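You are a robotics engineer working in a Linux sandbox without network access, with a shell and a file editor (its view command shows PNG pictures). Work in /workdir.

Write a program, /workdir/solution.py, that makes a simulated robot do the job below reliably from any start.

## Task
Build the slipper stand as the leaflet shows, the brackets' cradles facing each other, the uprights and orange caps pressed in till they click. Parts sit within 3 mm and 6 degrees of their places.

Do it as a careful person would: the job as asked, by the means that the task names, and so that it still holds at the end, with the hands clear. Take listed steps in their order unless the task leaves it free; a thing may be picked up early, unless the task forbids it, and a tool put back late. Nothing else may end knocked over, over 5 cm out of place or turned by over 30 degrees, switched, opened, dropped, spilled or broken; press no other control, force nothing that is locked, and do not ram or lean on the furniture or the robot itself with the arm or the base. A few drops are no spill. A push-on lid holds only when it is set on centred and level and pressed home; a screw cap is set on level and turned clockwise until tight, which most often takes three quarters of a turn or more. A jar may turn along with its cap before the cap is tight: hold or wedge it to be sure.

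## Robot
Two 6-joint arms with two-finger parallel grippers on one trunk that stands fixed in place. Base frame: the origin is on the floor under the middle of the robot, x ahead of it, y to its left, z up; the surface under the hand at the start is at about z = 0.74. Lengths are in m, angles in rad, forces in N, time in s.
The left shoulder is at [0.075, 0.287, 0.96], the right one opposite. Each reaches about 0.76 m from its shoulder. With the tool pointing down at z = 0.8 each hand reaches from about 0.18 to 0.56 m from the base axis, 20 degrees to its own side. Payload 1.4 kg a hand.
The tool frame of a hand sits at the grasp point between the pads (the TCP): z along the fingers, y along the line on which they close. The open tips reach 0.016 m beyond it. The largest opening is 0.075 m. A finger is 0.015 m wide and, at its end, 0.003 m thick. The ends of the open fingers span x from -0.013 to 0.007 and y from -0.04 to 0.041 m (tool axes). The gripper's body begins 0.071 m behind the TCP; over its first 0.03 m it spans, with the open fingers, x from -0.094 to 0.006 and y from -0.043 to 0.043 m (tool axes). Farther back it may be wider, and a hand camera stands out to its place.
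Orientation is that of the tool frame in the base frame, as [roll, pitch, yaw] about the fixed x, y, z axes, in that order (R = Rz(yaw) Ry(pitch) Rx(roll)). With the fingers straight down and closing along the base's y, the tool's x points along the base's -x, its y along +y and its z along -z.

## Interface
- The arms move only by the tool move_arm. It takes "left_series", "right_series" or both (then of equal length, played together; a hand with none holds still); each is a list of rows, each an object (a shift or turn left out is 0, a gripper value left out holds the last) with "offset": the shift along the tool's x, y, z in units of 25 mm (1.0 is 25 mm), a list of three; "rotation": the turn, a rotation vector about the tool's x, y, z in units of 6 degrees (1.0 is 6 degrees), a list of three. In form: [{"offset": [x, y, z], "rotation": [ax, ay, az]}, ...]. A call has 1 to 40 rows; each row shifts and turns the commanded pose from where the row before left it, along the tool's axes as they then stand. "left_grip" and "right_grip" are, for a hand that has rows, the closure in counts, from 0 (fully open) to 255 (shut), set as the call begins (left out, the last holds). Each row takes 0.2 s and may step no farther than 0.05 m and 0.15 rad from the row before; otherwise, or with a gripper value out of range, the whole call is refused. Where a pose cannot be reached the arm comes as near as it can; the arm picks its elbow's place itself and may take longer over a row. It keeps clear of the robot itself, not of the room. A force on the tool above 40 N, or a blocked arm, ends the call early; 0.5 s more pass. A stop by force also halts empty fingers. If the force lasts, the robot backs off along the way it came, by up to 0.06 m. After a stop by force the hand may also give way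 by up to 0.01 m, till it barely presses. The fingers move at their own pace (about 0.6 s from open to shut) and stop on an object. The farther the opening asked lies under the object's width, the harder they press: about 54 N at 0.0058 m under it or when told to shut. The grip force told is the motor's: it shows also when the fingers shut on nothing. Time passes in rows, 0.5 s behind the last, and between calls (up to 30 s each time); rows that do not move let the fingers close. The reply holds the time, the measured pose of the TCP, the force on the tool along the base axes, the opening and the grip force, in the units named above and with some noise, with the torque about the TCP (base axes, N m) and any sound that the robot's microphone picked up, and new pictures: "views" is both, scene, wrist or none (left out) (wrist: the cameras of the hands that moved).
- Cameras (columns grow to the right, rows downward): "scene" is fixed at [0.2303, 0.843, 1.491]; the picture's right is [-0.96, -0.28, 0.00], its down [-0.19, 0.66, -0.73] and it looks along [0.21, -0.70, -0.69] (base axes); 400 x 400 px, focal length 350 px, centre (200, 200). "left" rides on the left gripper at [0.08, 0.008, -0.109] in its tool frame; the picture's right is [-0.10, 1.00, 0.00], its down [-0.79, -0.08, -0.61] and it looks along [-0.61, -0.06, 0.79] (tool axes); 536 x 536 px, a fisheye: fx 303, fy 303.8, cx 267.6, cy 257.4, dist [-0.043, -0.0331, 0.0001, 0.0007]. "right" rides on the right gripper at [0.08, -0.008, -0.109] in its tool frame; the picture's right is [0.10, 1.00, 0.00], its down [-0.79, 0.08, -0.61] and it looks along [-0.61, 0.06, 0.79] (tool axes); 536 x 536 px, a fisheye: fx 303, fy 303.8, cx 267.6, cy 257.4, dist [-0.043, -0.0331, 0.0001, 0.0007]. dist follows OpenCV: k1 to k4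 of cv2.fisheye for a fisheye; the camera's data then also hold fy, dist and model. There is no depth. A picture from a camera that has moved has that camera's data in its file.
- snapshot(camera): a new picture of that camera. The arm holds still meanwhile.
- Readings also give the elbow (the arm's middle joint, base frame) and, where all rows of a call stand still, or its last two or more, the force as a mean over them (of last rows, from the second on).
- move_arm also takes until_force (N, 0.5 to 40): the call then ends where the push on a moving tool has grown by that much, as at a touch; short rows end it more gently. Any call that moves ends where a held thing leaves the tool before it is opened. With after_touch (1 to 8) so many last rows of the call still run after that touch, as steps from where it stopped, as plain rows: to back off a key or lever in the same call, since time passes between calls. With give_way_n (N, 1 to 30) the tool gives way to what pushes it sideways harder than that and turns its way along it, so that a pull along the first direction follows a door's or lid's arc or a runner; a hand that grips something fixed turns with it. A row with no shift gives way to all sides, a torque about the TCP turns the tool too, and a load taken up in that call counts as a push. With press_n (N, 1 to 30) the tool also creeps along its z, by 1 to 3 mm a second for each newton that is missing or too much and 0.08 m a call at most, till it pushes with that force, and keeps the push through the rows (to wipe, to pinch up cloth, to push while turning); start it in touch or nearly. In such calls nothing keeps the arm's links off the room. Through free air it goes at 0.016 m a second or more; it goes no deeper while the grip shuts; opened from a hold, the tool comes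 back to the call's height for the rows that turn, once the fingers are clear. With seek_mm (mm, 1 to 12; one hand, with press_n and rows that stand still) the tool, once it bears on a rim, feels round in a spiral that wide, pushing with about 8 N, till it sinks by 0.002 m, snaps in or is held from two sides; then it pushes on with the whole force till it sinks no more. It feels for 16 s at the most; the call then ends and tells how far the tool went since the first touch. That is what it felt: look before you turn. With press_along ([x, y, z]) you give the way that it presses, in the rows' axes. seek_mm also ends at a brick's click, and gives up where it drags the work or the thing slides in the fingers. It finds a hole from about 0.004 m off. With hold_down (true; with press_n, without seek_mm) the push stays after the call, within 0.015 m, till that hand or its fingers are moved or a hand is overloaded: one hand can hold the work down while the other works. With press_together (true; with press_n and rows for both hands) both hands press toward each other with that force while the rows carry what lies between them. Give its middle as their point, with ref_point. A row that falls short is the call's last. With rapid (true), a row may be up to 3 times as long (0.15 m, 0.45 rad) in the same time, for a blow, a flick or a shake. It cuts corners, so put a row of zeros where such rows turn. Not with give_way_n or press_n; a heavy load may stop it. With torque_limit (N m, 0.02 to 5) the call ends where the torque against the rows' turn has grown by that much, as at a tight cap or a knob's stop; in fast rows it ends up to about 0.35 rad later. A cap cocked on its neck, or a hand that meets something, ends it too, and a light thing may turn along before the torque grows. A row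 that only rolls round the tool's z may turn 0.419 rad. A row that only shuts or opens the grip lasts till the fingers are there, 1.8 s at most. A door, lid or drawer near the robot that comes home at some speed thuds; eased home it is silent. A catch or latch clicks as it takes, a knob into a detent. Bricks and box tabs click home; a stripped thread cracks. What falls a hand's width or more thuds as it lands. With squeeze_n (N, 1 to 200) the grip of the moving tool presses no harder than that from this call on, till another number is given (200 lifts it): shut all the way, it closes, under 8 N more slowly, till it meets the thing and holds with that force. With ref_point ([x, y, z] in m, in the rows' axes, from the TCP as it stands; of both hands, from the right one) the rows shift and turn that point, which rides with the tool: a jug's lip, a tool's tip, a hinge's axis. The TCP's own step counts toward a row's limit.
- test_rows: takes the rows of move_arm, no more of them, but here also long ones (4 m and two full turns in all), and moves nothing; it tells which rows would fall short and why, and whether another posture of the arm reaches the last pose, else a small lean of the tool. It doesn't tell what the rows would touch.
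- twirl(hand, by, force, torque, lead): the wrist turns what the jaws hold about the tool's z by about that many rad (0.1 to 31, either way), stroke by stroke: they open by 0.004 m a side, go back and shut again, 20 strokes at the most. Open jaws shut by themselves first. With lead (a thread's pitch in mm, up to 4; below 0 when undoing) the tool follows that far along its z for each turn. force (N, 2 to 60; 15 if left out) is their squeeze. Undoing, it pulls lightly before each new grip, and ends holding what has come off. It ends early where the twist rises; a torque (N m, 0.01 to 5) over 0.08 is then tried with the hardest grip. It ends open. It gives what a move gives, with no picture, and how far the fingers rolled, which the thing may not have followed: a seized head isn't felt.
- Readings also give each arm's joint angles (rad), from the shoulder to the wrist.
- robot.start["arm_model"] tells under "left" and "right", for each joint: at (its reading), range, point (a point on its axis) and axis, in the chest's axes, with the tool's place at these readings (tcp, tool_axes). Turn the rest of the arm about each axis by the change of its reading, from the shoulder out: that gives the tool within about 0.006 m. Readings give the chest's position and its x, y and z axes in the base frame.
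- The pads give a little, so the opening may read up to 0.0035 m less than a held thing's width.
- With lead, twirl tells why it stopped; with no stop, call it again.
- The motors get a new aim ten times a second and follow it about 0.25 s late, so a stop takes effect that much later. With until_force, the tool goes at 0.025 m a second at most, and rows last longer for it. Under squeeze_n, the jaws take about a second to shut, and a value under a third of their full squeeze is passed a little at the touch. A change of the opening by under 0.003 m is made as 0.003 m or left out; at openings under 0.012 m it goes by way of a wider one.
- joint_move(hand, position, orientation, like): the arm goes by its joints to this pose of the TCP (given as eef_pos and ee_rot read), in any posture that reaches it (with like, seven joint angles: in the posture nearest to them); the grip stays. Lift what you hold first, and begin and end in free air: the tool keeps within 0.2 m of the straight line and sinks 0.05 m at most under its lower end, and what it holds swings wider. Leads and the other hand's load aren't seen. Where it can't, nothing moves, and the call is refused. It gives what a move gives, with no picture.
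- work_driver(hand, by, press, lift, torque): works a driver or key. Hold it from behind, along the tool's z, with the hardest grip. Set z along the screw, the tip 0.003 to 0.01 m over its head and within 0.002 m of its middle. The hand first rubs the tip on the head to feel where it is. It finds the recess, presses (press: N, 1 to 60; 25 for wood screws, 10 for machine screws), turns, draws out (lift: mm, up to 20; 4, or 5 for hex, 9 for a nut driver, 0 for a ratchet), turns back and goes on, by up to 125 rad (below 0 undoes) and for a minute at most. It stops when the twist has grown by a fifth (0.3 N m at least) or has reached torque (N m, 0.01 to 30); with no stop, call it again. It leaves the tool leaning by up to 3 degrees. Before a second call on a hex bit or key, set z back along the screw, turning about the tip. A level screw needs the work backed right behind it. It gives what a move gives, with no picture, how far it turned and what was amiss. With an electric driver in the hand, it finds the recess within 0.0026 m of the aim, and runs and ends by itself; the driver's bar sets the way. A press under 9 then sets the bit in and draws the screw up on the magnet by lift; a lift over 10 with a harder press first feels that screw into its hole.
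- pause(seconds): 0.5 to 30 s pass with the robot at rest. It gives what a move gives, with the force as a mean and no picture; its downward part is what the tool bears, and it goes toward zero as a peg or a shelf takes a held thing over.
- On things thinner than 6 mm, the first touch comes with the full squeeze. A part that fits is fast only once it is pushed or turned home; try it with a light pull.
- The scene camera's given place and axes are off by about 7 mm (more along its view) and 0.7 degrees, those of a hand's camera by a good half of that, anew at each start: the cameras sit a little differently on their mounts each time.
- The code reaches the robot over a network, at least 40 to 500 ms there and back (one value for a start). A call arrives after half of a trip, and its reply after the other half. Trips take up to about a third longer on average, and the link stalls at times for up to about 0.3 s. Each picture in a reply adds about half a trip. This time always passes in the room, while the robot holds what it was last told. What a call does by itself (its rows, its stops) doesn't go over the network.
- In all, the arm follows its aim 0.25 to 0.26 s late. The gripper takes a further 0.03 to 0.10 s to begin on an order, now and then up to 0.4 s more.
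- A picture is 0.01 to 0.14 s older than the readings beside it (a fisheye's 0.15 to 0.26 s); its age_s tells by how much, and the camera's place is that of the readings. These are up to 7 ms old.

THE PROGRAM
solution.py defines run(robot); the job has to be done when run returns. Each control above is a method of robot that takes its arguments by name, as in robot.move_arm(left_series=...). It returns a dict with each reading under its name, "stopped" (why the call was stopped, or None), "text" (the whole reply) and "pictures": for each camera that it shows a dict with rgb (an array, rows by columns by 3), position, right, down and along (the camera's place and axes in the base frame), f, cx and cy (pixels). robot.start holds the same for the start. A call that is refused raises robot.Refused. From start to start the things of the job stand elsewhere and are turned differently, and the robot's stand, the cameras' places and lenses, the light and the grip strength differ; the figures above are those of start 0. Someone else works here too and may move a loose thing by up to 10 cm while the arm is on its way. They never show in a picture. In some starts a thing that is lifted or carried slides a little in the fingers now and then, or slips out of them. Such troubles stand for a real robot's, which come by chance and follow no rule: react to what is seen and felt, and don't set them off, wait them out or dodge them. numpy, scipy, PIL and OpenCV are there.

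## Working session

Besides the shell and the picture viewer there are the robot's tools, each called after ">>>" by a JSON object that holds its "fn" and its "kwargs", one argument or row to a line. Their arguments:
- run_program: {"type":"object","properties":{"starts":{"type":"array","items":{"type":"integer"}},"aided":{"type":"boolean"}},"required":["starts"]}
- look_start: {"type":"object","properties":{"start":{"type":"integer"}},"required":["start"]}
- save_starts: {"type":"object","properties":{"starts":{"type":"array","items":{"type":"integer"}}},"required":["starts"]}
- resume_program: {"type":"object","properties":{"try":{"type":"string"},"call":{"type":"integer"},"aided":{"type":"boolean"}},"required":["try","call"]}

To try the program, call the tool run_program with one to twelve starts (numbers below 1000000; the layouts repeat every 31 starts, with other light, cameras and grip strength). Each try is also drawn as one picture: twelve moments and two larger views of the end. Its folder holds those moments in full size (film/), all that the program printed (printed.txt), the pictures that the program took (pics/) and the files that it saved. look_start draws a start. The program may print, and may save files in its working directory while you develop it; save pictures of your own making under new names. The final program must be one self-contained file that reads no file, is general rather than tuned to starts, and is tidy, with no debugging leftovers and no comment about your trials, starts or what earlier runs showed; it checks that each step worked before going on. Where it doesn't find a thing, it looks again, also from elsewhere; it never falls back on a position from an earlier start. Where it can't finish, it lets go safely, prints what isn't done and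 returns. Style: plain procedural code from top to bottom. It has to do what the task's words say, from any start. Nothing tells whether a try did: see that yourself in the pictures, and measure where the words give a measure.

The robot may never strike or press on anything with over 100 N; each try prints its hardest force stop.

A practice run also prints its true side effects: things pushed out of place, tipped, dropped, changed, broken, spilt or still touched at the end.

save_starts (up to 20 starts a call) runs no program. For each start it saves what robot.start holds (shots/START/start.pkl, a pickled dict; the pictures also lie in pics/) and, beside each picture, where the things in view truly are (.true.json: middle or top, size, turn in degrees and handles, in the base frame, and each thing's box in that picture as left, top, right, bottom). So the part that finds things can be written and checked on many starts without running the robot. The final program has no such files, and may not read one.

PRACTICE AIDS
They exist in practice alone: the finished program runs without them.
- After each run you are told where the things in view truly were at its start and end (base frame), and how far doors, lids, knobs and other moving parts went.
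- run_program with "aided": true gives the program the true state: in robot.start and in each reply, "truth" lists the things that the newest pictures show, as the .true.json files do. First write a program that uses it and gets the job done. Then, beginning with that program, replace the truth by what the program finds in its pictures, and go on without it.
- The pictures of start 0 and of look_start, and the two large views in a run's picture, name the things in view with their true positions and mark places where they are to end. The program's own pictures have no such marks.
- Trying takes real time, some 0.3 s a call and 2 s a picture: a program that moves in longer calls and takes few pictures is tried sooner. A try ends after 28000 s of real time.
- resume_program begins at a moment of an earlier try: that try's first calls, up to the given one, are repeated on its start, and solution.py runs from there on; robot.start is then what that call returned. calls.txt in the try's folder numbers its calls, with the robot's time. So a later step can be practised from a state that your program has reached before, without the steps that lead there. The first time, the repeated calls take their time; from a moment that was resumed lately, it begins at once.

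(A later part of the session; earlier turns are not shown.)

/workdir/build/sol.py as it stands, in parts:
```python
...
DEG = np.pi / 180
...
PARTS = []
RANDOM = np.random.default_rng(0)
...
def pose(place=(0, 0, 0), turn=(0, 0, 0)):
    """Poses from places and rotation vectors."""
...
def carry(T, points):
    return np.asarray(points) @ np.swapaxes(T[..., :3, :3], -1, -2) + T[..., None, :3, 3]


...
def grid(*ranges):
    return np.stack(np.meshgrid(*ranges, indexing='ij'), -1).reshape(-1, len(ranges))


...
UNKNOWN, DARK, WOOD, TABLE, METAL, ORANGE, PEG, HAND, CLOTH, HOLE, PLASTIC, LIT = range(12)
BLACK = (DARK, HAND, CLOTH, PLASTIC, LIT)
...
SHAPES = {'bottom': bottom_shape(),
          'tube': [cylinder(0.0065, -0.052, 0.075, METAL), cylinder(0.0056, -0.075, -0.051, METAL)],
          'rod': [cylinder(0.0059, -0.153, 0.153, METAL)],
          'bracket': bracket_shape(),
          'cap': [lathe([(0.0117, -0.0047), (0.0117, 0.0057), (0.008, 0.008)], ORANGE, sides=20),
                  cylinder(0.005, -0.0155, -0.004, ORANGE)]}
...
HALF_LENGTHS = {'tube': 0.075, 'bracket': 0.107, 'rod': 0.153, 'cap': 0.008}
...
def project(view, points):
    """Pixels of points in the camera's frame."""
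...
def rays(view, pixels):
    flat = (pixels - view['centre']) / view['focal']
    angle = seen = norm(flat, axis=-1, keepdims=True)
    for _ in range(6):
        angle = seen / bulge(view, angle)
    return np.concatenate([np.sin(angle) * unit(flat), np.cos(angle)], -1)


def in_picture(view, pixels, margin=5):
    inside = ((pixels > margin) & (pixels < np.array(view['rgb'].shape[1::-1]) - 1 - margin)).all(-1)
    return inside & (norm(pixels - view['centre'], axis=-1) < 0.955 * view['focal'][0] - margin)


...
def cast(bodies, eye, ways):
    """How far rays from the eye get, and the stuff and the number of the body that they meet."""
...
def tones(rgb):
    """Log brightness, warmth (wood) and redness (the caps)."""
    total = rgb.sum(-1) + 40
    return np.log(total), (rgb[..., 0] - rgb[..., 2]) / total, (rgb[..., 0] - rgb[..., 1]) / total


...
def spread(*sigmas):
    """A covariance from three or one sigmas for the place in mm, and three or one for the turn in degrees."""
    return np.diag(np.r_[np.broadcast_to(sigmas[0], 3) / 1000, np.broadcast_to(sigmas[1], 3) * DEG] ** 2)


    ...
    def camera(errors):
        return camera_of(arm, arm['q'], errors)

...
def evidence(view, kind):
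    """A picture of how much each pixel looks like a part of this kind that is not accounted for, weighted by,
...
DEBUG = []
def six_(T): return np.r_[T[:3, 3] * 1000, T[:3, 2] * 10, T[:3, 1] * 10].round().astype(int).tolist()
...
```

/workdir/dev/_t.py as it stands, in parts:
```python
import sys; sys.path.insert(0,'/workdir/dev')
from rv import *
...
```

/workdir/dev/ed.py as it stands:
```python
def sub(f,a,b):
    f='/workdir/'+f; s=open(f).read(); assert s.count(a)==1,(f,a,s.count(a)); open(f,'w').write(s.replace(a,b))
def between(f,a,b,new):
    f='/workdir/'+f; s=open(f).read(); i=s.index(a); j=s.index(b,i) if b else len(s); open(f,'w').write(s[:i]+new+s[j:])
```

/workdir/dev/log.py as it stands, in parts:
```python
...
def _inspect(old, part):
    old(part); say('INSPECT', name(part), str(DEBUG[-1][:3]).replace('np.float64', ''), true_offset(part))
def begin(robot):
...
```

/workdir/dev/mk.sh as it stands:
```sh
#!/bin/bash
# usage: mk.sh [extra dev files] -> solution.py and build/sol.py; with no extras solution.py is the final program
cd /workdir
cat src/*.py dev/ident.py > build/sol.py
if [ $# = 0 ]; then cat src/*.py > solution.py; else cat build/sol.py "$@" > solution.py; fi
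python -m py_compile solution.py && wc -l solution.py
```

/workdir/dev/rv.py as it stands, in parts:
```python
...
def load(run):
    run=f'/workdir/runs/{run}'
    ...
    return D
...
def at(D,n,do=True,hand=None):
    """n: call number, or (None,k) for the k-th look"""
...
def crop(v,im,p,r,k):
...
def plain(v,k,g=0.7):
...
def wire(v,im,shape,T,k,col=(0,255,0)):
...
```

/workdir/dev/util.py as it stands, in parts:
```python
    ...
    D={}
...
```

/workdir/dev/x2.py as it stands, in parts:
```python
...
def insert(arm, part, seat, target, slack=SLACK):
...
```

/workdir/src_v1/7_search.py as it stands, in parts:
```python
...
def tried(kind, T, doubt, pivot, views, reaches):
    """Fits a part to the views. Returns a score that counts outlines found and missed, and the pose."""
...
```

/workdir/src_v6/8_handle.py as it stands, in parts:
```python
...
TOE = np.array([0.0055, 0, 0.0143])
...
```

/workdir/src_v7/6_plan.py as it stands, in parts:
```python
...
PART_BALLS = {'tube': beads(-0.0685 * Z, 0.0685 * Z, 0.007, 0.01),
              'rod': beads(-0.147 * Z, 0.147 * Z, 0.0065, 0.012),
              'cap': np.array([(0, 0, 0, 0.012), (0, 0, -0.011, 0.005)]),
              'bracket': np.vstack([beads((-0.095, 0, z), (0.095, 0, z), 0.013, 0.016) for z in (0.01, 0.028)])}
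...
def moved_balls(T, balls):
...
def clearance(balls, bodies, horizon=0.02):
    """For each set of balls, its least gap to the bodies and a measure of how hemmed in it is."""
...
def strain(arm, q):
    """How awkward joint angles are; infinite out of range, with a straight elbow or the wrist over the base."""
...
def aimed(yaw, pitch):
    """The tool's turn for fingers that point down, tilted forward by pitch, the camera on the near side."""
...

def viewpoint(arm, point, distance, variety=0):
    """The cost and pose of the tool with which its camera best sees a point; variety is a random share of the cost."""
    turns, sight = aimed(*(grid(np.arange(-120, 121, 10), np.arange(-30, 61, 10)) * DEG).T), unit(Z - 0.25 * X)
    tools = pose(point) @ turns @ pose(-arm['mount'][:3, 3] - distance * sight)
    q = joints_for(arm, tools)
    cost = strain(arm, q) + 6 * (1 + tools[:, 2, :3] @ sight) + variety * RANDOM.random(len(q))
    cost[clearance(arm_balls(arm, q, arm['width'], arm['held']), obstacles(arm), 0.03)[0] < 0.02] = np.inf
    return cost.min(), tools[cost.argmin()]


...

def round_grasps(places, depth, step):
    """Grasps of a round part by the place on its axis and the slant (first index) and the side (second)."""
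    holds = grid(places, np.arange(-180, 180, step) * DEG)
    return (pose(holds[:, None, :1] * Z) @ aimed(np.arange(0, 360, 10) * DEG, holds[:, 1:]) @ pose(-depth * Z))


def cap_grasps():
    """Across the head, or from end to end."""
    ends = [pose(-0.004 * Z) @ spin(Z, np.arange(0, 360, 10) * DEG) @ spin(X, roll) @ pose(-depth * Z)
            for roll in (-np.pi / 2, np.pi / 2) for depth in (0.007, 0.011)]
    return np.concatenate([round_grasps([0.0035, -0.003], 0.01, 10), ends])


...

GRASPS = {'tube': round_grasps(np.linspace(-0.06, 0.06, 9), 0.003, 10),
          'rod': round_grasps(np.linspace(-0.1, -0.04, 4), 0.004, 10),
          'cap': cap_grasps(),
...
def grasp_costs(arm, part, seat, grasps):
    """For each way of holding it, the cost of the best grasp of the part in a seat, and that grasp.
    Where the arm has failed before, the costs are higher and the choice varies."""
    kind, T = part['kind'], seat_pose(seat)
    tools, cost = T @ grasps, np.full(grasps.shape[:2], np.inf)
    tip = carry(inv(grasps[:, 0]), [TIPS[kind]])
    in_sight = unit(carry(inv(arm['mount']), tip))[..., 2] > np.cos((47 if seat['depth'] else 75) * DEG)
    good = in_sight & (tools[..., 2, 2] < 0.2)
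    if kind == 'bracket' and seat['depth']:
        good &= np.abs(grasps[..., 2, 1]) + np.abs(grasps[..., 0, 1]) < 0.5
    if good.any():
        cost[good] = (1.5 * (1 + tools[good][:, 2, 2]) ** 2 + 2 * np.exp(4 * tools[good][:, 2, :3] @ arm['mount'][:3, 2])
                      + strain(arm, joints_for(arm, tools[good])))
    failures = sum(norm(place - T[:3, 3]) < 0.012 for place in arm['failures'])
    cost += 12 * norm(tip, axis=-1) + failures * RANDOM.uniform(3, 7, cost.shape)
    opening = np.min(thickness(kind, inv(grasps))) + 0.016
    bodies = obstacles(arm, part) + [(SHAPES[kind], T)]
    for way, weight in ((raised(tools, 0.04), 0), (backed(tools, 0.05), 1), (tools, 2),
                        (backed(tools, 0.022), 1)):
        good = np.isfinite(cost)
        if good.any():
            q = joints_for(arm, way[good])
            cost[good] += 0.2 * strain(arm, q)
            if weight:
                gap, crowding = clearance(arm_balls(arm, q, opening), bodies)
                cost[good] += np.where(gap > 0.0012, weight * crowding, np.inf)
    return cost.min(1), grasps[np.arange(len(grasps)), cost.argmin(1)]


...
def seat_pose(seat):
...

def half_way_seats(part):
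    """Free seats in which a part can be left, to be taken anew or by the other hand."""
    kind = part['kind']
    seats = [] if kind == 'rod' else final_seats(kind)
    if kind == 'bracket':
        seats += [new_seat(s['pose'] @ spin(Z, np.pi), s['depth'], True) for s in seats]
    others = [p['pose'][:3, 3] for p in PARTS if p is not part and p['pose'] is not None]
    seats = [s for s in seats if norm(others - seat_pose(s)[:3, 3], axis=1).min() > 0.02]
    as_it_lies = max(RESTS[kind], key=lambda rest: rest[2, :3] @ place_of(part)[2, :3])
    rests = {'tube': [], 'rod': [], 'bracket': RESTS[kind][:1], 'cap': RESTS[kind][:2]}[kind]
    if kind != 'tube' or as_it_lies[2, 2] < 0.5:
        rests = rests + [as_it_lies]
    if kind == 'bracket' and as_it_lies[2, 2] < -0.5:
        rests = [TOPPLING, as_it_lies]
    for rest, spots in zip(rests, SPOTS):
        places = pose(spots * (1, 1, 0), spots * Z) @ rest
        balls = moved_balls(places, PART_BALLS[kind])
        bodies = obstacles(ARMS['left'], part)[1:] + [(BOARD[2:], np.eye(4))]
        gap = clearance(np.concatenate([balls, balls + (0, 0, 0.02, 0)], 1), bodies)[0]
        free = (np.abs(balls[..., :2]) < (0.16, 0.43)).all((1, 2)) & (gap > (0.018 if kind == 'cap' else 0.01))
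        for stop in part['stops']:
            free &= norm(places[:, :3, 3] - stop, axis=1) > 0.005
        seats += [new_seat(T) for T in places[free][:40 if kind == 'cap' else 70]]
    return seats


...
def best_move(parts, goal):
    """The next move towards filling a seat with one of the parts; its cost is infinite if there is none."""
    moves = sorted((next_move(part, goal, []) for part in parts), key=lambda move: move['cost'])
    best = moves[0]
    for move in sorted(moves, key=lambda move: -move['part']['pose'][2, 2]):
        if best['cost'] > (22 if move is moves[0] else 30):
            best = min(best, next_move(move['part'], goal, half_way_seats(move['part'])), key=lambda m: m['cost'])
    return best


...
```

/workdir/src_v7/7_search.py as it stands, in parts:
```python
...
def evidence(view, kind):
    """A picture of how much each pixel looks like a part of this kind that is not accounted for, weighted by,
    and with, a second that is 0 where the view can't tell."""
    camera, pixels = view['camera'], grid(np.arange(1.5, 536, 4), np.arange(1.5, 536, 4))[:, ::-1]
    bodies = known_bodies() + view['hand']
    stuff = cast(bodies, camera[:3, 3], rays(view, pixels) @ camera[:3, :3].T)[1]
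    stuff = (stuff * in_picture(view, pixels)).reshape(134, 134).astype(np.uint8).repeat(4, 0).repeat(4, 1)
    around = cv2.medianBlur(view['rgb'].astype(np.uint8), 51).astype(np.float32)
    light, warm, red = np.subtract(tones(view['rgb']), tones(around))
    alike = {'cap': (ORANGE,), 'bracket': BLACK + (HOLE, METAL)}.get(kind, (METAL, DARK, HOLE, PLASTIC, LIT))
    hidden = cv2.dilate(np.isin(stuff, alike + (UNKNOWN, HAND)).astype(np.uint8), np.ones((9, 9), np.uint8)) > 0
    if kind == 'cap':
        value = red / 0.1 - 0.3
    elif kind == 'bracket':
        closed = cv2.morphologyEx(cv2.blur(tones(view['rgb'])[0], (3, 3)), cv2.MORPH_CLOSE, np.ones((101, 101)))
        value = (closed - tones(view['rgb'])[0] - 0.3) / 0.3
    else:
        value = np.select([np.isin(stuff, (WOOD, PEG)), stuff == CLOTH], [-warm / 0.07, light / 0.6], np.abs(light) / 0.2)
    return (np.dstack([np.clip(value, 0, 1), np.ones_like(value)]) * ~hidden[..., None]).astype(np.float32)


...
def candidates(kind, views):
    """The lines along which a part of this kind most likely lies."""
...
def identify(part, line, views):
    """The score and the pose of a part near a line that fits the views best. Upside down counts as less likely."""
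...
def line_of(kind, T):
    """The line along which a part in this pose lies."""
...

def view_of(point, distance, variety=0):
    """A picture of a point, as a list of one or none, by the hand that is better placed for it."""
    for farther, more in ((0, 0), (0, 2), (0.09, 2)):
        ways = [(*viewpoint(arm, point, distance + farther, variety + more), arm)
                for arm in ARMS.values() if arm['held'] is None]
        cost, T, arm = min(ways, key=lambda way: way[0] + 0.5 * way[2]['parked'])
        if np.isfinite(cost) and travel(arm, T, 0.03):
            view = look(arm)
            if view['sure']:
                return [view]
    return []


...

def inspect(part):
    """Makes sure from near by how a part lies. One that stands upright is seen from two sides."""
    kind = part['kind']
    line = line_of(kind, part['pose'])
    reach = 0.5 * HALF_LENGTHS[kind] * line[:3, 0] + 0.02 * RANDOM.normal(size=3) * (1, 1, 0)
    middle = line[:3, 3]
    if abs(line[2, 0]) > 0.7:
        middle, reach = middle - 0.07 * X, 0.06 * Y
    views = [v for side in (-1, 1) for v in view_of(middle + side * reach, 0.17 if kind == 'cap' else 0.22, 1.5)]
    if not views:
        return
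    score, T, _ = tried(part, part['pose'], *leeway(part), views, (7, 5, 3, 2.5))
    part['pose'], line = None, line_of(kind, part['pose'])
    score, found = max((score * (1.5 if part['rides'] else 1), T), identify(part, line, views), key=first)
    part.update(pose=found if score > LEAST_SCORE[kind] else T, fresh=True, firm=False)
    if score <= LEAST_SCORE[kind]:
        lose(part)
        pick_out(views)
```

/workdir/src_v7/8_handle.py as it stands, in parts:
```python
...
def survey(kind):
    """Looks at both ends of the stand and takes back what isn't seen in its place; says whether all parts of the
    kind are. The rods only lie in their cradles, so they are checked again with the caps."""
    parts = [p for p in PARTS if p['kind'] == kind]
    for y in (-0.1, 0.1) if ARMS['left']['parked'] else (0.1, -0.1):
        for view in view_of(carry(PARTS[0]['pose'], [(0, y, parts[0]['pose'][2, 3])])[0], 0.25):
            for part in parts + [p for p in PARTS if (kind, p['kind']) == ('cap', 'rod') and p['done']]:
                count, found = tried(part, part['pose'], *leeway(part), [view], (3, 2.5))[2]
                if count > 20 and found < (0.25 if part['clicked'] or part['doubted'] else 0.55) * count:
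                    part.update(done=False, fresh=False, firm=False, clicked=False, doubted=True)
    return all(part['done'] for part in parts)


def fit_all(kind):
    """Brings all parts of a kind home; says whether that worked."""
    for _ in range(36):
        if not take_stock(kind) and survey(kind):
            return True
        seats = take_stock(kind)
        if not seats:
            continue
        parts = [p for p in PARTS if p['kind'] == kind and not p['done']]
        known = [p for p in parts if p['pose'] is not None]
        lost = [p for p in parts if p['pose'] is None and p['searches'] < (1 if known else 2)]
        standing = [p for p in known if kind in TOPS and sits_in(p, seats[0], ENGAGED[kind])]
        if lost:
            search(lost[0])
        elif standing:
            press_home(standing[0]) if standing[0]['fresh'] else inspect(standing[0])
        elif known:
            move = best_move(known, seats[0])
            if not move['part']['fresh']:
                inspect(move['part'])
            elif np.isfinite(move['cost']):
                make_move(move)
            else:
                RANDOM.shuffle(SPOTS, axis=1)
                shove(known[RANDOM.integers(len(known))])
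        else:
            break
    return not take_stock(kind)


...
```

View /workdir/v/a.png

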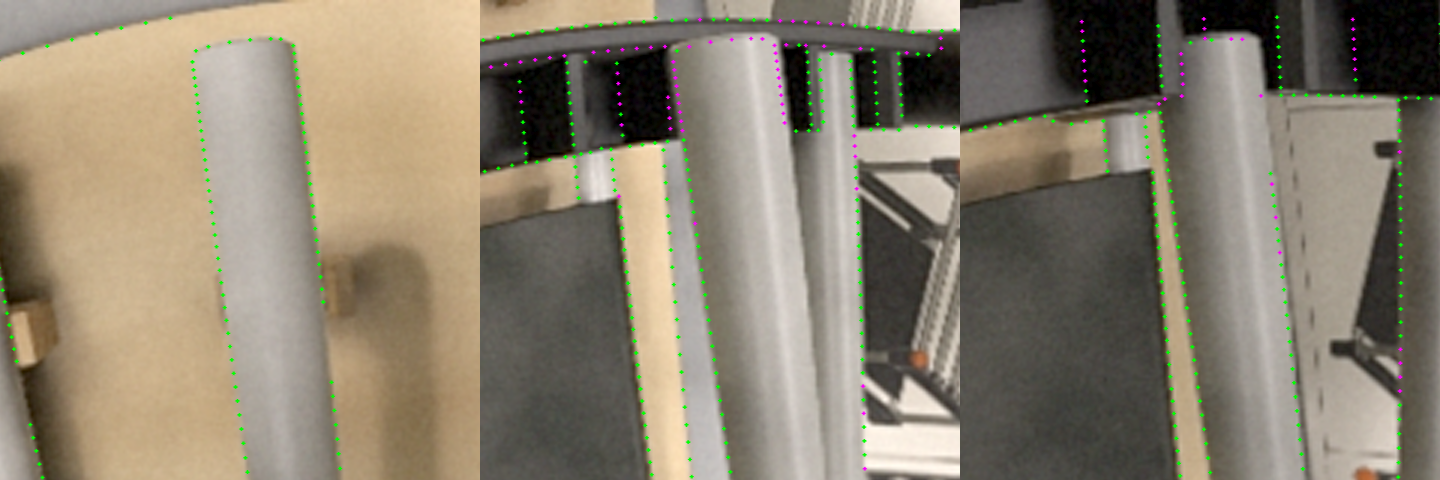

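```bash
cd /workdir && cat > /tmp/e.py <<'E'
import sys; sys.path.insert(0,'/workdir/dev')
from ed import *
f='src/6_plan.py'
sub(f,'''def viewpoint(arm, point, distance, variety=0):
    """The cost and pose of the tool with which its camera best sees a point; variety is a random share of the cost."""''',
'''def viewpoint(arm, point, distance, variety, side):
    """The cost and pose of the tool with which its camera best sees a point, if it can from that side of it.
    The cost has a random share of up to variety."""''')
sub(f,'''    cost = strain(arm, q) + 6 * (1 + tools[:, 2, :3] @ sight) + variety * RANDOM.random(len(q))
''','''    cost = strain(arm, q) + 6 + (tools[:, :3, :3] @ sight) @ (6 * Z + 3.5 * side) + variety * RANDOM.random(len(q))
''')
sub(f,'''    failures = sum(''','''    if kind == 'rod' and seat['depth']:
        cost += 6 * tools[..., 2, 1] ** 2
    failures = sum(''')
sub(f,'''def half_way_seats(part):''','''def is_in_the_way(part, seat):
    balls = moved_balls(part['pose'], PART_BALLS[part['kind']])
    return clearance(balls[None], [(SHAPES[part['kind']], seat_pose(seat))])[0][0] < 0.012


def half_way_seats(part):''')
sub(f,'''    """The next move towards filling a seat with one of the parts; its cost is infinite if there is none."""
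''','''    """The next move towards filling a seat with one of the parts; its cost is infinite if there is none."""
''')
f='src/7_search.py'
sub(f,'def view_of(point, distance, variety=0):','def view_of(point, distance, variety=0, side=0 * X):')
sub(f,'variety + more), arm)','variety + more, side), arm)')
between(f,'def inspect(part):','    if not views:\n        return\n    score, T, _ = tried(part, part','''def inspect(part):
    """Makes sure how a part lies, from near by and from two sides."""
    kind = part['kind']
    line = line_of(kind, part['pose'])
    middle, across = line[:3, 3], line[:3, 1] * RANDOM.choice((-1, 1))
    reach = 0.5 * HALF_LENGTHS[kind] * line[:3, 0] + 0.02 * RANDOM.normal(size=3) * (1, 1, 0)
    if abs(line[2, 0]) > 0.7:
        middle, reach, across = middle - 0.07 * X, 0.06 * Y, 0 * X
    views = [view for side in (-1, 1)
             for view in view_of(middle + side * reach, 0.17 if kind == 'cap' else 0.22, 1.5, side * across)]
''')
f='src/8_handle.py'
sub(f,'''parts[0]['pose'][2, 3])])[0], 0.25):''','''parts[0]['pose'][2, 3])])[0], 0.25, 0,
                            10 * y * X * (kind in ('rod', 'cap'))):''')
sub(f,'''        elif known:
            move = best_move(known, seats[0])
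''','''        elif known:
            known = [p for p in known if is_in_the_way(p, seats[0])] or known
            move = best_move(known, seats[0])
''')
E
cat dev/ed.py; python /tmp/e.py; sed -n '/^def inspect/,$p' src/7_search.py; grep -n "viewpoint(" src/*.py dev/*.py | cut -c1-150
```

```text
def sub(f,a,b):
    f='/workdir/'+f; s=open(f).read(); assert s.count(a)==1,(f,a,s.count(a)); open(f,'w').write(s.replace(a,b))
def between(f,a,b,new):
    f='/workdir/'+f; s=open(f).read(); i=s.index(a); j=s.index(b,i) if b else len(s); open(f,'w').write(s[:i]+new+s[j:])
def inspect(part):
    """Makes sure how a part lies, from near by and from two sides."""
    kind = part['kind']
    line = line_of(kind, part['pose'])
    middle, across = line[:3, 3], line[:3, 1] * RANDOM.choice((-1, 1))
    reach = 0.5 * HALF_LENGTHS[kind] * line[:3, 0] + 0.02 * RANDOM.normal(size=3) * (1, 1, 0)
    if abs(line[2, 0]) > 0.7:
        middle, reach, across = middle - 0.07 * X, 0.06 * Y, 0 * X
    views = [view for side in (-1, 1)
             for view in view_of(middle + side * reach, 0.17 if kind == 'cap' else 0.22, 1.5, side * across)]
    if not views:
        return
    score, T, _ = tried(part, part['pose'], *leeway(part), views, (7, 5, 3, 2.5))
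    part['pose'], line = None, line_of(kind, part['pose'])
    score, found = max((score * (1.5 if part['rides'] else 1), T), identify(part, line, views), key=first)
    part.update(pose=found if score > LEAST_SCORE[kind] else T, fresh=True, firm=False)
    if score <= LEAST_SCORE[kind]:
        lose(part)
        pick_out(views)
src/6_plan.py:146:def viewpoint(arm, point, distance, variety, side):
src/7_search.py:115:        ways = [(*viewpoint(arm, point, distance + farther, variety + more, side), arm)
dev/x3.py:16:            c, T = viewpoint(arm, np.array(point), dist)
```

```bash
cd /workdir && cat > /tmp/e.py <<'E'
import sys; sys.path.insert(0,'/workdir/dev')
from ed import *
f='src/6_plan.py'
between(f,'def round_grasps(','def cap_grasps','''def round_grasps(places, depth, slants=np.arange(-180, 180, 10) * DEG):
    """Grasps of a round part by the place on its axis and the slant (first index) and the side (second)."""
    holds = grid(places, slants)
    return pose(holds[:, None, :1] * Z) @ aimed(np.arange(0, 360, 10) * DEG, holds[:, 1:]) @ pose(-depth * Z)


def bar_grasps(places, depth):
    """Grasps of a tube or a rod: deep in the fingers, or, where it lies on the ground, with their very tips."""
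    slants = np.r_[-130:-40:10, 50:140:10] * DEG
    depths = TOE[2] - (0.004 - 0.006 * np.abs(np.cos(slants))) / np.abs(np.sin(slants))
    return np.concatenate([round_grasps(places, depth)] + [round_grasps(places, d, [s]) for d, s in zip(depths, slants)])


''')
sub(f,'round_grasps([0.0035, -0.003], 0.01, 10)','round_grasps([0.0035, -0.003], 0.01)')
sub(f,"round_grasps(np.linspace(-0.06, 0.06, 9), 0.003, 10)","bar_grasps(np.linspace(-0.06, 0.06, 9), 0.003)")
sub(f,"round_grasps(np.linspace(-0.1, -0.04, 4), 0.004, 10)","bar_grasps(np.linspace(-0.1, -0.04, 4), 0.004)")
sub(f,'''    if kind == 'rod' and seat['depth']:
        cost += 6 * tools[..., 2, 1] ** 2
''','''    if kind in ('tube', 'rod'):
        cost += 2 * (norm(grasps[..., :2, 3], axis=-1) > 0.006)
    if kind == 'rod' and seat['depth']:
        cost += 6 * tools[..., 2, 1] ** 2
''')
f='src/8_handle.py'
between(f,"        for view in view_of(carry(PARTS[0]['pose'], [(0, y","            for part in parts + [p",'''        point = carry(PARTS[0]['pose'], [(0, y, parts[0]['pose'][2, 3])])[0]
        for view in view_of(point, 0.25, 0, np.sign(y) * X * (kind == 'rod')):
''')
E
python /tmp/e.py; dev/mk.sh dev/dbg.py dev/log.py dev/y1.py; (timeout 550 python dev/plans.py tube 1 14 > /tmp/pt.txt 2>&1 &) ; timeout 550 python dev/plans.py rod 1 14 > /tmp/pr.txt 2>&1; cat /tmp/pt.txt /tmp/pr.txt
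```

```text
1982 solution.py
14 rest 0 [153, -320, 6, 9, -3, 0] r15 1s 
7 rest 0 [17, -425, 6, 0, -10, 0] r12 1s 
25 rest 0 [-101, -214, 6, 0, -10, 0] r16 1s 
1 rest 0 [76, 37, 6, -2, 10, 0] linf shovelinf[44. -8.] linf shovelinf[-17. -42.] linf shovelinf[ 31. -32.] linf shovelinf[-44. -10.] linf shovelinf[23. 39.] linf shovelinf[-45.   1.] linf shovelinf[  1. -45.] 63s FAIL
22 rest 0 [-10, -203, 6, 10, 0, 0] r21 1s 
25 rest 0 [-97, 125, 6, 3, -9, 0] linf shovel14[-40. -20.] l17 8s 
30 rest 0 [-119, -16, 6, 8, -6, 0] l11 1s 
24 rest 0 [55, -229, 6, 1, -10, 0] r18 1s 
27 rest 0 [-114, -112, 6, -4, 9, 0] l17 1s 
0 rest 0 [-109, -93, 6, 10, 0, 0] linf shover12[ 29. -35.] linf shovel11[20. 40.] linf shovel11[ 3. 45.] r24 36s 
19 rest 0 [-27, -355, 6, -7, -7, 0] r17 1s 
23 rest 0 [77, 138, 6, -9, 4, 0] linf shovel22[-34. -30.] linf shovelinf[-11.  44.] linf shovel56[-32. -32.] linf shover26[-29. -34.] linf shover14[  5. -45.] linf shover13[-26. -37.] l18 58s 
27 rest 0 [15, -273, 6, 10, 0, 0] l16 1s 
2 rest 0 [89, 178, 6, 7, 7, 0] linf shovel18[-25. -38.] linf shovel14[-20. -40.] linf shovel18[-41. -18.] linf shovel30[ 42. -16.] linf shovel18[-45.   1.] linf shovel33[ 42. -15.] linf shovel42[ 36. -26.] 57s FAIL
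```

```bash
cd /workdir; pgrep -af plans.py; echo TUBE; cat /tmp/pt.txt; echo ROD; cat /tmp/pr.txt; grep -n "bar_grasps\|is_in_the_way" src/*.py
```

```text
TUBE
14 rest 0 [-64, -69, 6, 5, -9, 0] linf shovel13[ 9. 44.] linf shovel14[10. 44.] linf shovelinf[44. 11.] linf shovelinf[ 43. -13.] linf shovelinf[-11. -44.] linf shovelinf[25. 38.] linf shovel13[ -8. -44.] 254s FAIL
7 rest 0 [-67, -42, 6, 7, 7, 0] l30 l17 28s 
11 rest 0 [-101, -214, 6, 0, -10, 0] r31 l11 33s 
1 rest 0 [76, 37, 6, -2, 10, 0] linf shovelinf[-35. -29.] linf shovelinf[ 41. -17.] linf shovelinf[18. 41.] linf shovelinf[ -7. -44.] linf shovelinf[  3. -45.] linf shovelinf[44. -8.] linf shovelinf[-17. -42.] 203s FAIL
22 rest 0 [116, 9, 6, -10, -1, 0] linf shovelinf[35. 28.] linf shovelinf[-24.  38.] linf shovelinf[-40.  21.] linf shovelinf[-30. -33.] linf shovelinf[-14.  43.] linf shovelinf[-12. -44.] linf shovelinf[ 31. -32.] 212s FAIL
30 rest 0 [-97, 125, 6, 3, -9, 0] l33 r17 30s 
30 rest 0 [-119, -16, 6, 8, -6, 0] r19 1s 
24 rest 0 [-27, -355, 6, -7, -7, 0] r29 l11 33s 
ROD
14 rest 0 [153, -320, 6, 9, -3, 0] r15 1s 
7 rest 0 [17, -425, 6, 0, -10, 0] r12 1s 
25 rest 0 [-101, -214, 6, 0, -10, 0] r16 1s 
1 rest 0 [76, 37, 6, -2, 10, 0] linf shovelinf[44. -8.] linf shovelinf[-17. -42.] linf shovelinf[ 31. -32.] linf shovelinf[-44. -10.] linf shovelinf[23. 39.] linf shovelinf[-45.   1.] linf shovelinf[  1. -45.] 63s FAIL
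22 rest 0 [-10, -203, 6, 10, 0, 0] r21 1s 
25 rest 0 [-97, 125, 6, 3, -9, 0] linf shovel14[-40. -20.] l17 8s 
30 rest 0 [-119, -16, 6, 8, -6, 0] l11 1s 
24 rest 0 [55, -229, 6, 1, -10, 0] r18 1s 
27 rest 0 [-114, -112, 6, -4, 9, 0] l17 1s 
0 rest 0 [-109, -93, 6, 10, 0, 0] linf shover12[ 29. -35.] linf shovel11[20. 40.] linf shovel11[ 3. 45.] r24 36s 
19 rest 0 [-27, -355, 6, -7, -7, 0] r17 1s 
23 rest 0 [77, 138, 6, -9, 4, 0] linf shovel22[-34. -30.] linf shovelinf[-11.  44.] linf shovel56[-32. -32.] linf shover26[-29. -34.] linf shover14[  5. -45.] linf shover13[-26. -37.] l18 58s 
27 rest 0 [15, -273, 6, 10, 0, 0] l16 1s 
2 rest 0 [89, 178, 6, 7, 7, 0] linf shovel18[-25. -38.] linf shovel14[-20. -40.] linf shovel18[-41. -18.] linf shovel30[ 42. -16.] linf shovel18[-45.   1.] linf shovel33[ 42. -15.] linf shovel42[ 36. -26.] 57s FAIL
src/6_plan.py:165:def bar_grasps(places, depth):
src/6_plan.py:191:GRASPS = {'tube': bar_grasps(np.linspace(-0.06, 0.06, 9), 0.003),
src/6_plan.py:192:          'rod': bar_grasps(np.linspace(-0.1, -0.04, 4), 0.004),
src/6_plan.py:282:def is_in_the_way(part, seat):
src/8_handle.py:303:            known = [p for p in known if is_in_the_way(p, seats[0])] or known
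```

```bash
cd /workdir && cat > dev/evid.py <<'E'
# evid.py RUN part n,n,n : evidence pictures -> v/a.png
import sys; sys.path.insert(0,'/workdir/dev')
from rv import *
if os.path.exists('/workdir/v/a.png'): os.remove('/workdir/v/a.png')
rows=[[],[]]
for spec in sys.argv[1:]:
    run,num,n=spec.split(':'); D=load(run); arm,v=at(D,int(n)); p=PARTS[int(num)-1]; p['pose']=None; p['arm']=None
    e=evidence(v,p['kind']); im=np.dstack([(1-e[...,1])*120,e[...,0]*255,e[...,0]*255]).astype(np.uint8)
    rows[0].append(plain(v,1)); rows[1].append(im)
cv2.imwrite('/workdir/v/a.png',np.vstack([np.hstack(r) for r in rows]))
E
python dev/evid.py 020_start3:3:78 020_start17:5:156 020_start7:9:416 && ls -la v/a.png; cat dev/ident.py | head -30
```

```text
-rw-r--r-- 1 agent agent 1620275 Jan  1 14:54 v/a.png


DEBUG = []
def six_(T): return np.r_[T[:3, 3] * 1000, T[:3, 2] * 10, T[:3, 1] * 10].round().astype(int).tolist()
_identify0, _tried0, _seen0 = identify, tried, []
def tried(part, T, pivot, doubt, views, reaches):
    r = _tried0(part, T, pivot, doubt, views, reaches)
    if reaches == (4, 3, 2.5): _seen0.append((six_(r[1]), round(float(r[0]), 1)))
    return r
def identify(part, line, views):
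    _seen0.clear(); r = _identify0(part, line, views)
    DEBUG.append(sorted(_seen0, key=lambda r: -r[1]) or [(six_(line), 0)])
    return r
```

View /workdir/v/a.png

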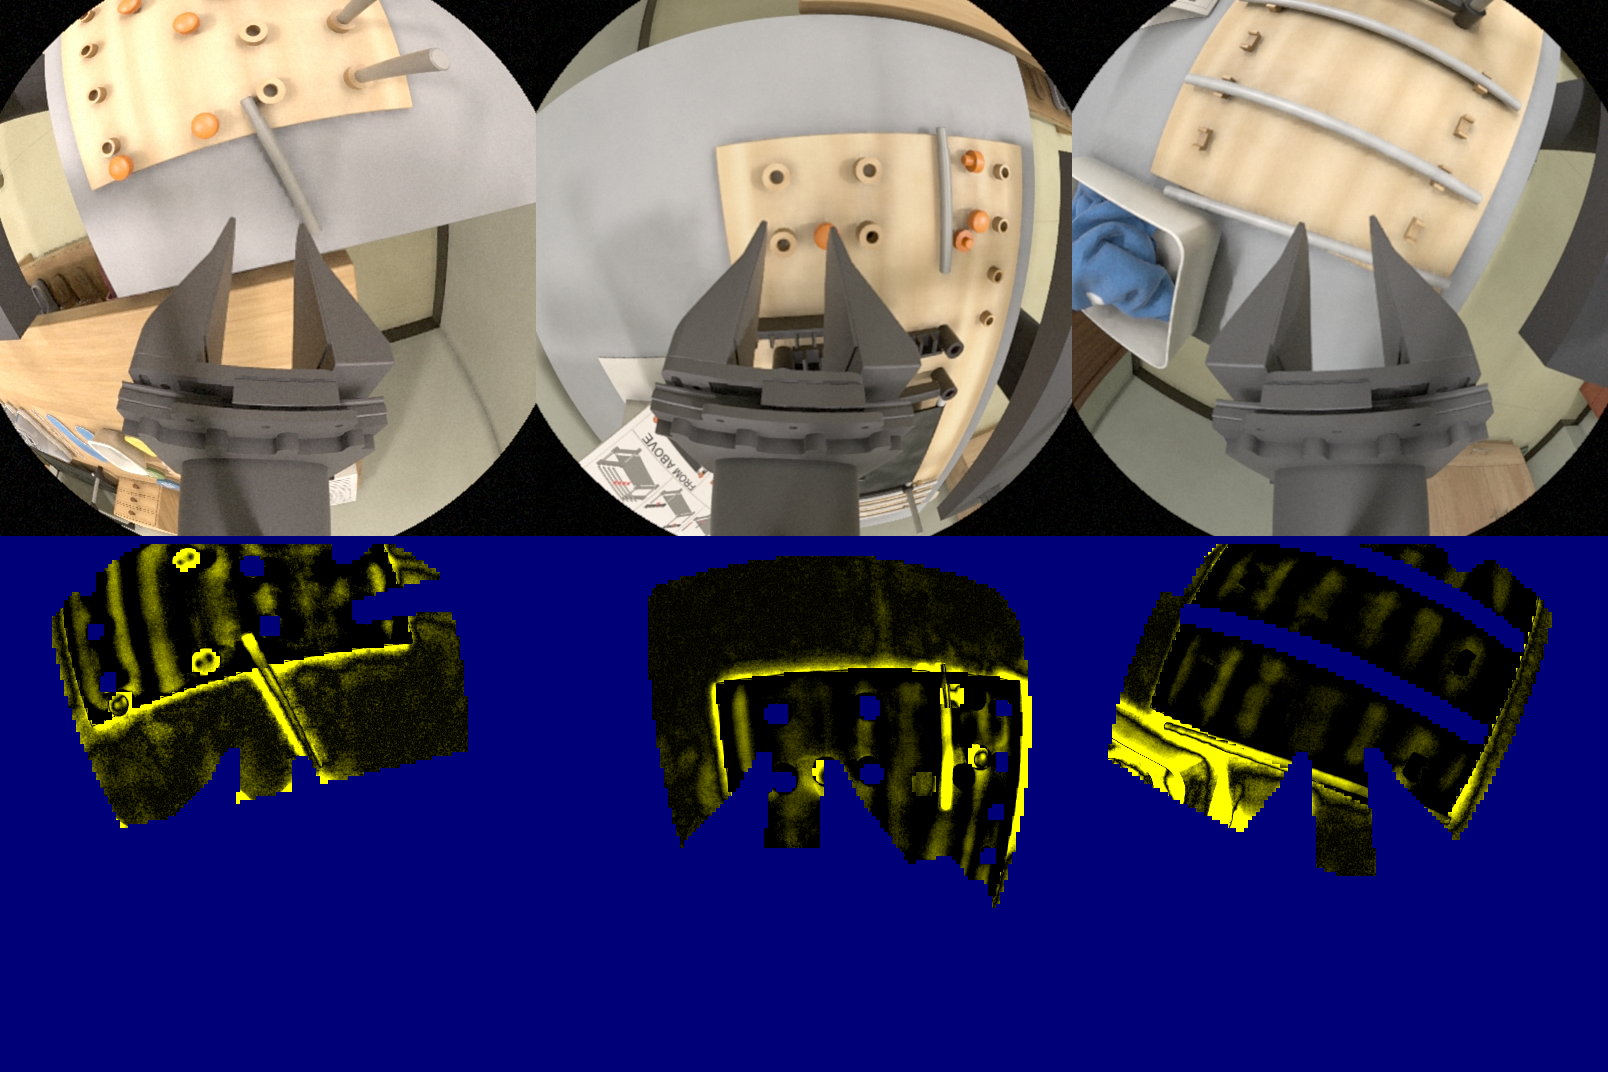

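```bash
cd /workdir && cat > dev/bench_bar.py <<'E'
# bench_bar.py [k]: search for lying bars in recorded views
import sys; sys.path.insert(0,'/workdir/dev')
from rv import *
CASES=[('020_start3',3,(30,-478,2),[(76,78),(76,78,81),(81,87),(87,89,91),(89,91,93),(173,175),(173,175,177),(177,179,181)]),
       ('020_start17',5,(-47,-372,7),[(154,156),(154,156,158),(172,174),(172,174,176)]),
       ('020_start7',9,(-18,433,6),[(414,416),(482,484),(414,416,482)]),
       ('020_start7',9,(-20,450,-6),[(500,502),(502,504)])]
for i,(run,num,true,groups) in enumerate(CASES):
    if len(sys.argv)>1 and str(i) not in sys.argv[1]: continue
    D=load(run); have=[l[0] for l in D['looks']]
    for g in groups:
        g=[min(have,key=lambda h:abs(h-n)) for n in g]
        views=[at(D,n)[1] for n in g]; p=PARTS[num-1]; p['pose']=None; p['arm']=None; t=time.process_time(); out=[]
        for line in candidates(p['kind'],views):
            s,T=identify(p,line,views)[:2]; c,f=tried(p,T,T,spread(0.1,0.1),views,(2.5,))[2]
            out.append('%s c%d e%d s%.0f %d/%d;'%((T[:3,3]*1000).round().astype(int),norm(line[:3,3]*1000-true),norm(T[:3,3]*1000-true),s,f,c))
        print(i,g,*out,'%.0fs'%(time.process_time()-t),flush=True)
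E
cat > /tmp/e.py <<'E'
import sys; sys.path.insert(0,'/workdir/dev')
from ed import *
f='src/7_search.py'
between(f,"    stuff = cast(bodies, camera[:3, 3], rays(view, pixels)","    return (np.dstack([np.clip(value",'''    ways = rays(view, pixels) @ camera[:3, :3].T
    depth, stuff, _ = cast(bodies, camera[:3, 3], ways)
    x, y, z = (camera[:3, 3] + depth[:, None] * ways).T
    by_the_edge = (z < -0.001) & (np.abs(x) < 0.178) & (np.abs(y) < 0.448) | (y > 0.46)
    stuff = stuff * in_picture(view, pixels) * ~(by_the_edge & (kind in ('tube', 'rod')))
    stuff = stuff.reshape(134, 134).astype(np.uint8).repeat(4, 0).repeat(4, 1)
    light, warm, red = np.subtract(tones(view['rgb']), tones(cv2.medianBlur(view['rgb'].astype(np.uint8), 51) * 1.0))
    alike = {'cap': (ORANGE,), 'bracket': BLACK + (HOLE, METAL)}.get(kind, (METAL, DARK, HOLE, PLASTIC, LIT, ORANGE))
    hidden = cv2.dilate(np.isin(stuff, alike + (UNKNOWN, HAND)).astype(np.uint8), np.ones((9, 9), np.uint8)) > 0
    if kind == 'cap':
        value = red / 0.1 - 0.3
    elif kind == 'bracket':
        closed = cv2.morphologyEx(cv2.blur(tones(view['rgb'])[0], (3, 3)), cv2.MORPH_CLOSE, np.ones((101, 101)))
        value = (closed - tones(view['rgb'])[0] - 0.3) / 0.3
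    else:
        streaks = cv2.morphologyEx(cv2.blur(tones(view['rgb'])[0], (3, 3)), cv2.MORPH_GRADIENT, np.ones((7, 7)))
        value = np.select([np.isin(stuff, (WOOD, PEG)), stuff == CLOTH], [-warm / 0.05 - 0.5, light / 0.6], streaks / 0.15 - 0.3)
''')
E
python /tmp/e.py; dev/mk.sh dev/dbg.py dev/log.py dev/y1.py; python dev/evid.py 020_start3:3:78 020_start17:5:156 020_start7:9:416; (timeout 500 python dev/bench_bar.py 0 > /tmp/b0.txt 2>&1 &); timeout 500 python dev/bench_bar.py 123; sleep 20; cat /tmp/b0.txt
```

```text
1986 solution.py
1 [154, 156] [ -53 -334   -1] c36 e38 s0 40/67; [-174  114   17] c494 e502 s0 3/12; [-155 -381   30] c105 e110 s0 25/57; [-179 -157   12] c245 e252 s0 13/44; 1s
1 [154, 156, 158] [ -53 -345    1] c28 e28 s0 59/109; [-187 -399   -1] c136 e142 s0 14/46; [ -50 -339    6] c27 e33 s0 71/125; [-187 -392   -1] c136 e141 s0 11/51; 1s
1 [172, 174] [ -48 -377   12] c14 e7 s0 71/114; [168 -39  19] c402 e396 s0 16/32; [167 -36  15] c398 e398 s0 0/1; [-156 -450  -13] c144 e135 s0 8/45; 1s
1 [172, 174, 176] [ -50 -373   22] c13 e15 s1 129/220; [169 -26  17] c403 e408 s0 15/29; [167 -36  14] c398 e398 s0 3/10; [-154 -449   -2] c138 e132 s0 2/75; 1s
2 [414, 416] [-75 428   6] c60 e57 s60 189/228; [257 139  12] c390 e402 s0 4/18; 0s
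2 [482, 484] [101 447  -5] c137 e119 s0 144/232; [-19 434   6] c18 e1 s93 245/274; 0s
2 [414, 416, 482] [133 457 -18] c130 e154 s0 9/9; [  0 221  16] c218 e212 s53 158/190; [  2 330  15] c103 e104 s35 245/380; [-116  424    5] c86 e98 s87 246/289; 1s
3 [500, 502] [-26 436  -5] c6 e14 s0 36/134; [120 447 -16] c133 e140 s0 10/13; 0s
3 [502, 504] [112 444 -15] c128 e132 s0 19/58; [ -5 449  -1] c29 e15 s0 93/177; [187 152  -6] c356 e362 s0 6/22; [179 165   3] c339 e347 s0 5/35; 1s
0 [76, 78] [ 199 -227   13] c304 e302 s0 4/17; [162  71  17] c561 e564 s0 0/1; [ 173 -228   25] c283 e288 s0 6/18; [  37 -513  -27] c35 e45 s0 5/19; 1s
0 [76, 78, 81] [ 196 -187   -4] c335 e335 s0 13/49; [ 224 -196  -26] c343 e343 s0 7/8; [  29 -490  -17] c35 e22 s0 10/61; [ 189 -211   24] c291 e311 s0 16/64; 1s
0 [81, 87] [  36 -505  -13] c30 e31 s0 12/42; [ 189 -204   18] c322 e317 s0 14/45; [ 192 -204    5] c318 e318 s0 5/32; [  38 -503  -11] c28 e29 s0 10/48; 1s
0 [87, 89, 91] [  15 -479   11] c17 e17 s2 12/18; [ 184 -185   15] c325 e331 s3 49/84; [ 190 -178   13] c343 e339 s0 29/63; [ 195 -161   10] c341 e357 s0 29/53; 2s
0 [89, 91, 93] [  25 -501    8] c20 e24 s0 17/35; [ 232 -162   14] c354 e375 s8 19/19; [ 195 -145   -1] c357 e372 s0 17/59; [ 193 -171   16] c350 e348 s0 19/49; 1s
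0 [173, 175] [  29 -509   -4] c30 e31 s0 43/78; [  33 -511   -7] c31 e34 s0 36/71; [  16 -474    6] c16 e15 s0 32/115; [  17 -507   24] c38 e38 s0 29/91; 1s
0 [173, 175, 177] [  33 -511  -11] c29 e35 s0 63/104; [  29 -509    0] c25 e31 s0 76/138; [  19 -483    8] c15 e13 s0 83/182; [ 217 -179  -25] c347 e353 s0 1/3; 1s
0 [177, 179, 181] [  41 -516  -28] c49 e49 s0 6/46; [ 203 -195   10] c331 e331 s0 21/68; [ 240 -203  -26] c339 e347 s0 9/21; [ 235 -196  -28] c346 e350 s0 7/18; 1s
```

```bash
cd /workdir && cat > /tmp/a.py <<'E'
import sys; sys.path.insert(0,'/workdir/dev')
from rv import *
if os.path.exists('/workdir/v/a.png'): os.remove('/workdir/v/a.png')
ims=[]
for run,num,g in (('020_start17',5,(154,156,158)),('020_start3',3,(76,78,81))):
    D=load(run); views=[at(D,n)[1] for n in g]; p=PARTS[num-1]; p['pose']=None; p['arm']=None
    c=candidates(p['kind'],views)
    true={5:(-47,-372,7),3:(30,-478,2)}[num]
    line=min(c,key=lambda l:norm(l[:3,3]*1000-true)); print('line',(line[:3,3]*1000).round(),line[:3,0].round(2))
    s,T=identify(p,line,views); print(s,six_(T),DEBUG[-1])
    for v in views:
        e=evidence(v,p['kind']); im=plain(v,2); im2=cv2.resize(np.dstack([(1-e[...,1])*120,e[...,0]*255,e[...,0]*255]).astype(np.uint8),None,fx=2,fy=2)
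        for u in project(v,carry(inv(v['camera'])@line,np.outer(np.linspace(-.075,.075,13),X))): 
            for i in (im,im2): cv2.circle(i,tuple((u*2).astype(int)),2,(0,0,255),-1)
        wire(v,im,SHAPES['tube'],T,2)
        ims.append(np.vstack([crop(v,i,np.array(true)/1000,130,2) for i in (im,im2)])[::2,::2] if 0 else cv2.resize(np.vstack([crop(v,i,np.array(true)/1000,130,2) for i in (im,im2)]),None,fx=.55,fy=.55,interpolation=cv2.INTER_AREA))
cv2.imwrite('/workdir/v/a.png',np.hstack(ims))
E
python /tmp/a.py 2>&1 | sed 's/np.float64//g'
```

```text
line [ -54. -339.   -0.] [-0.2  0.9 -0.4]
0 [-56, -336, -4, -3, 9, -4, -10, -3, 0] [([-54, -339, 0, -1, 4, 9, -10, -2, 0], 0)]
line [  34. -507.  -18.] [-0.3  0.9  0.2]
0 [36, -507, -18, -3, 9, 2, -9, -3, 0] [([34, -507, -18, 1, -2, 10, -9, -4, 0], 0)]
```

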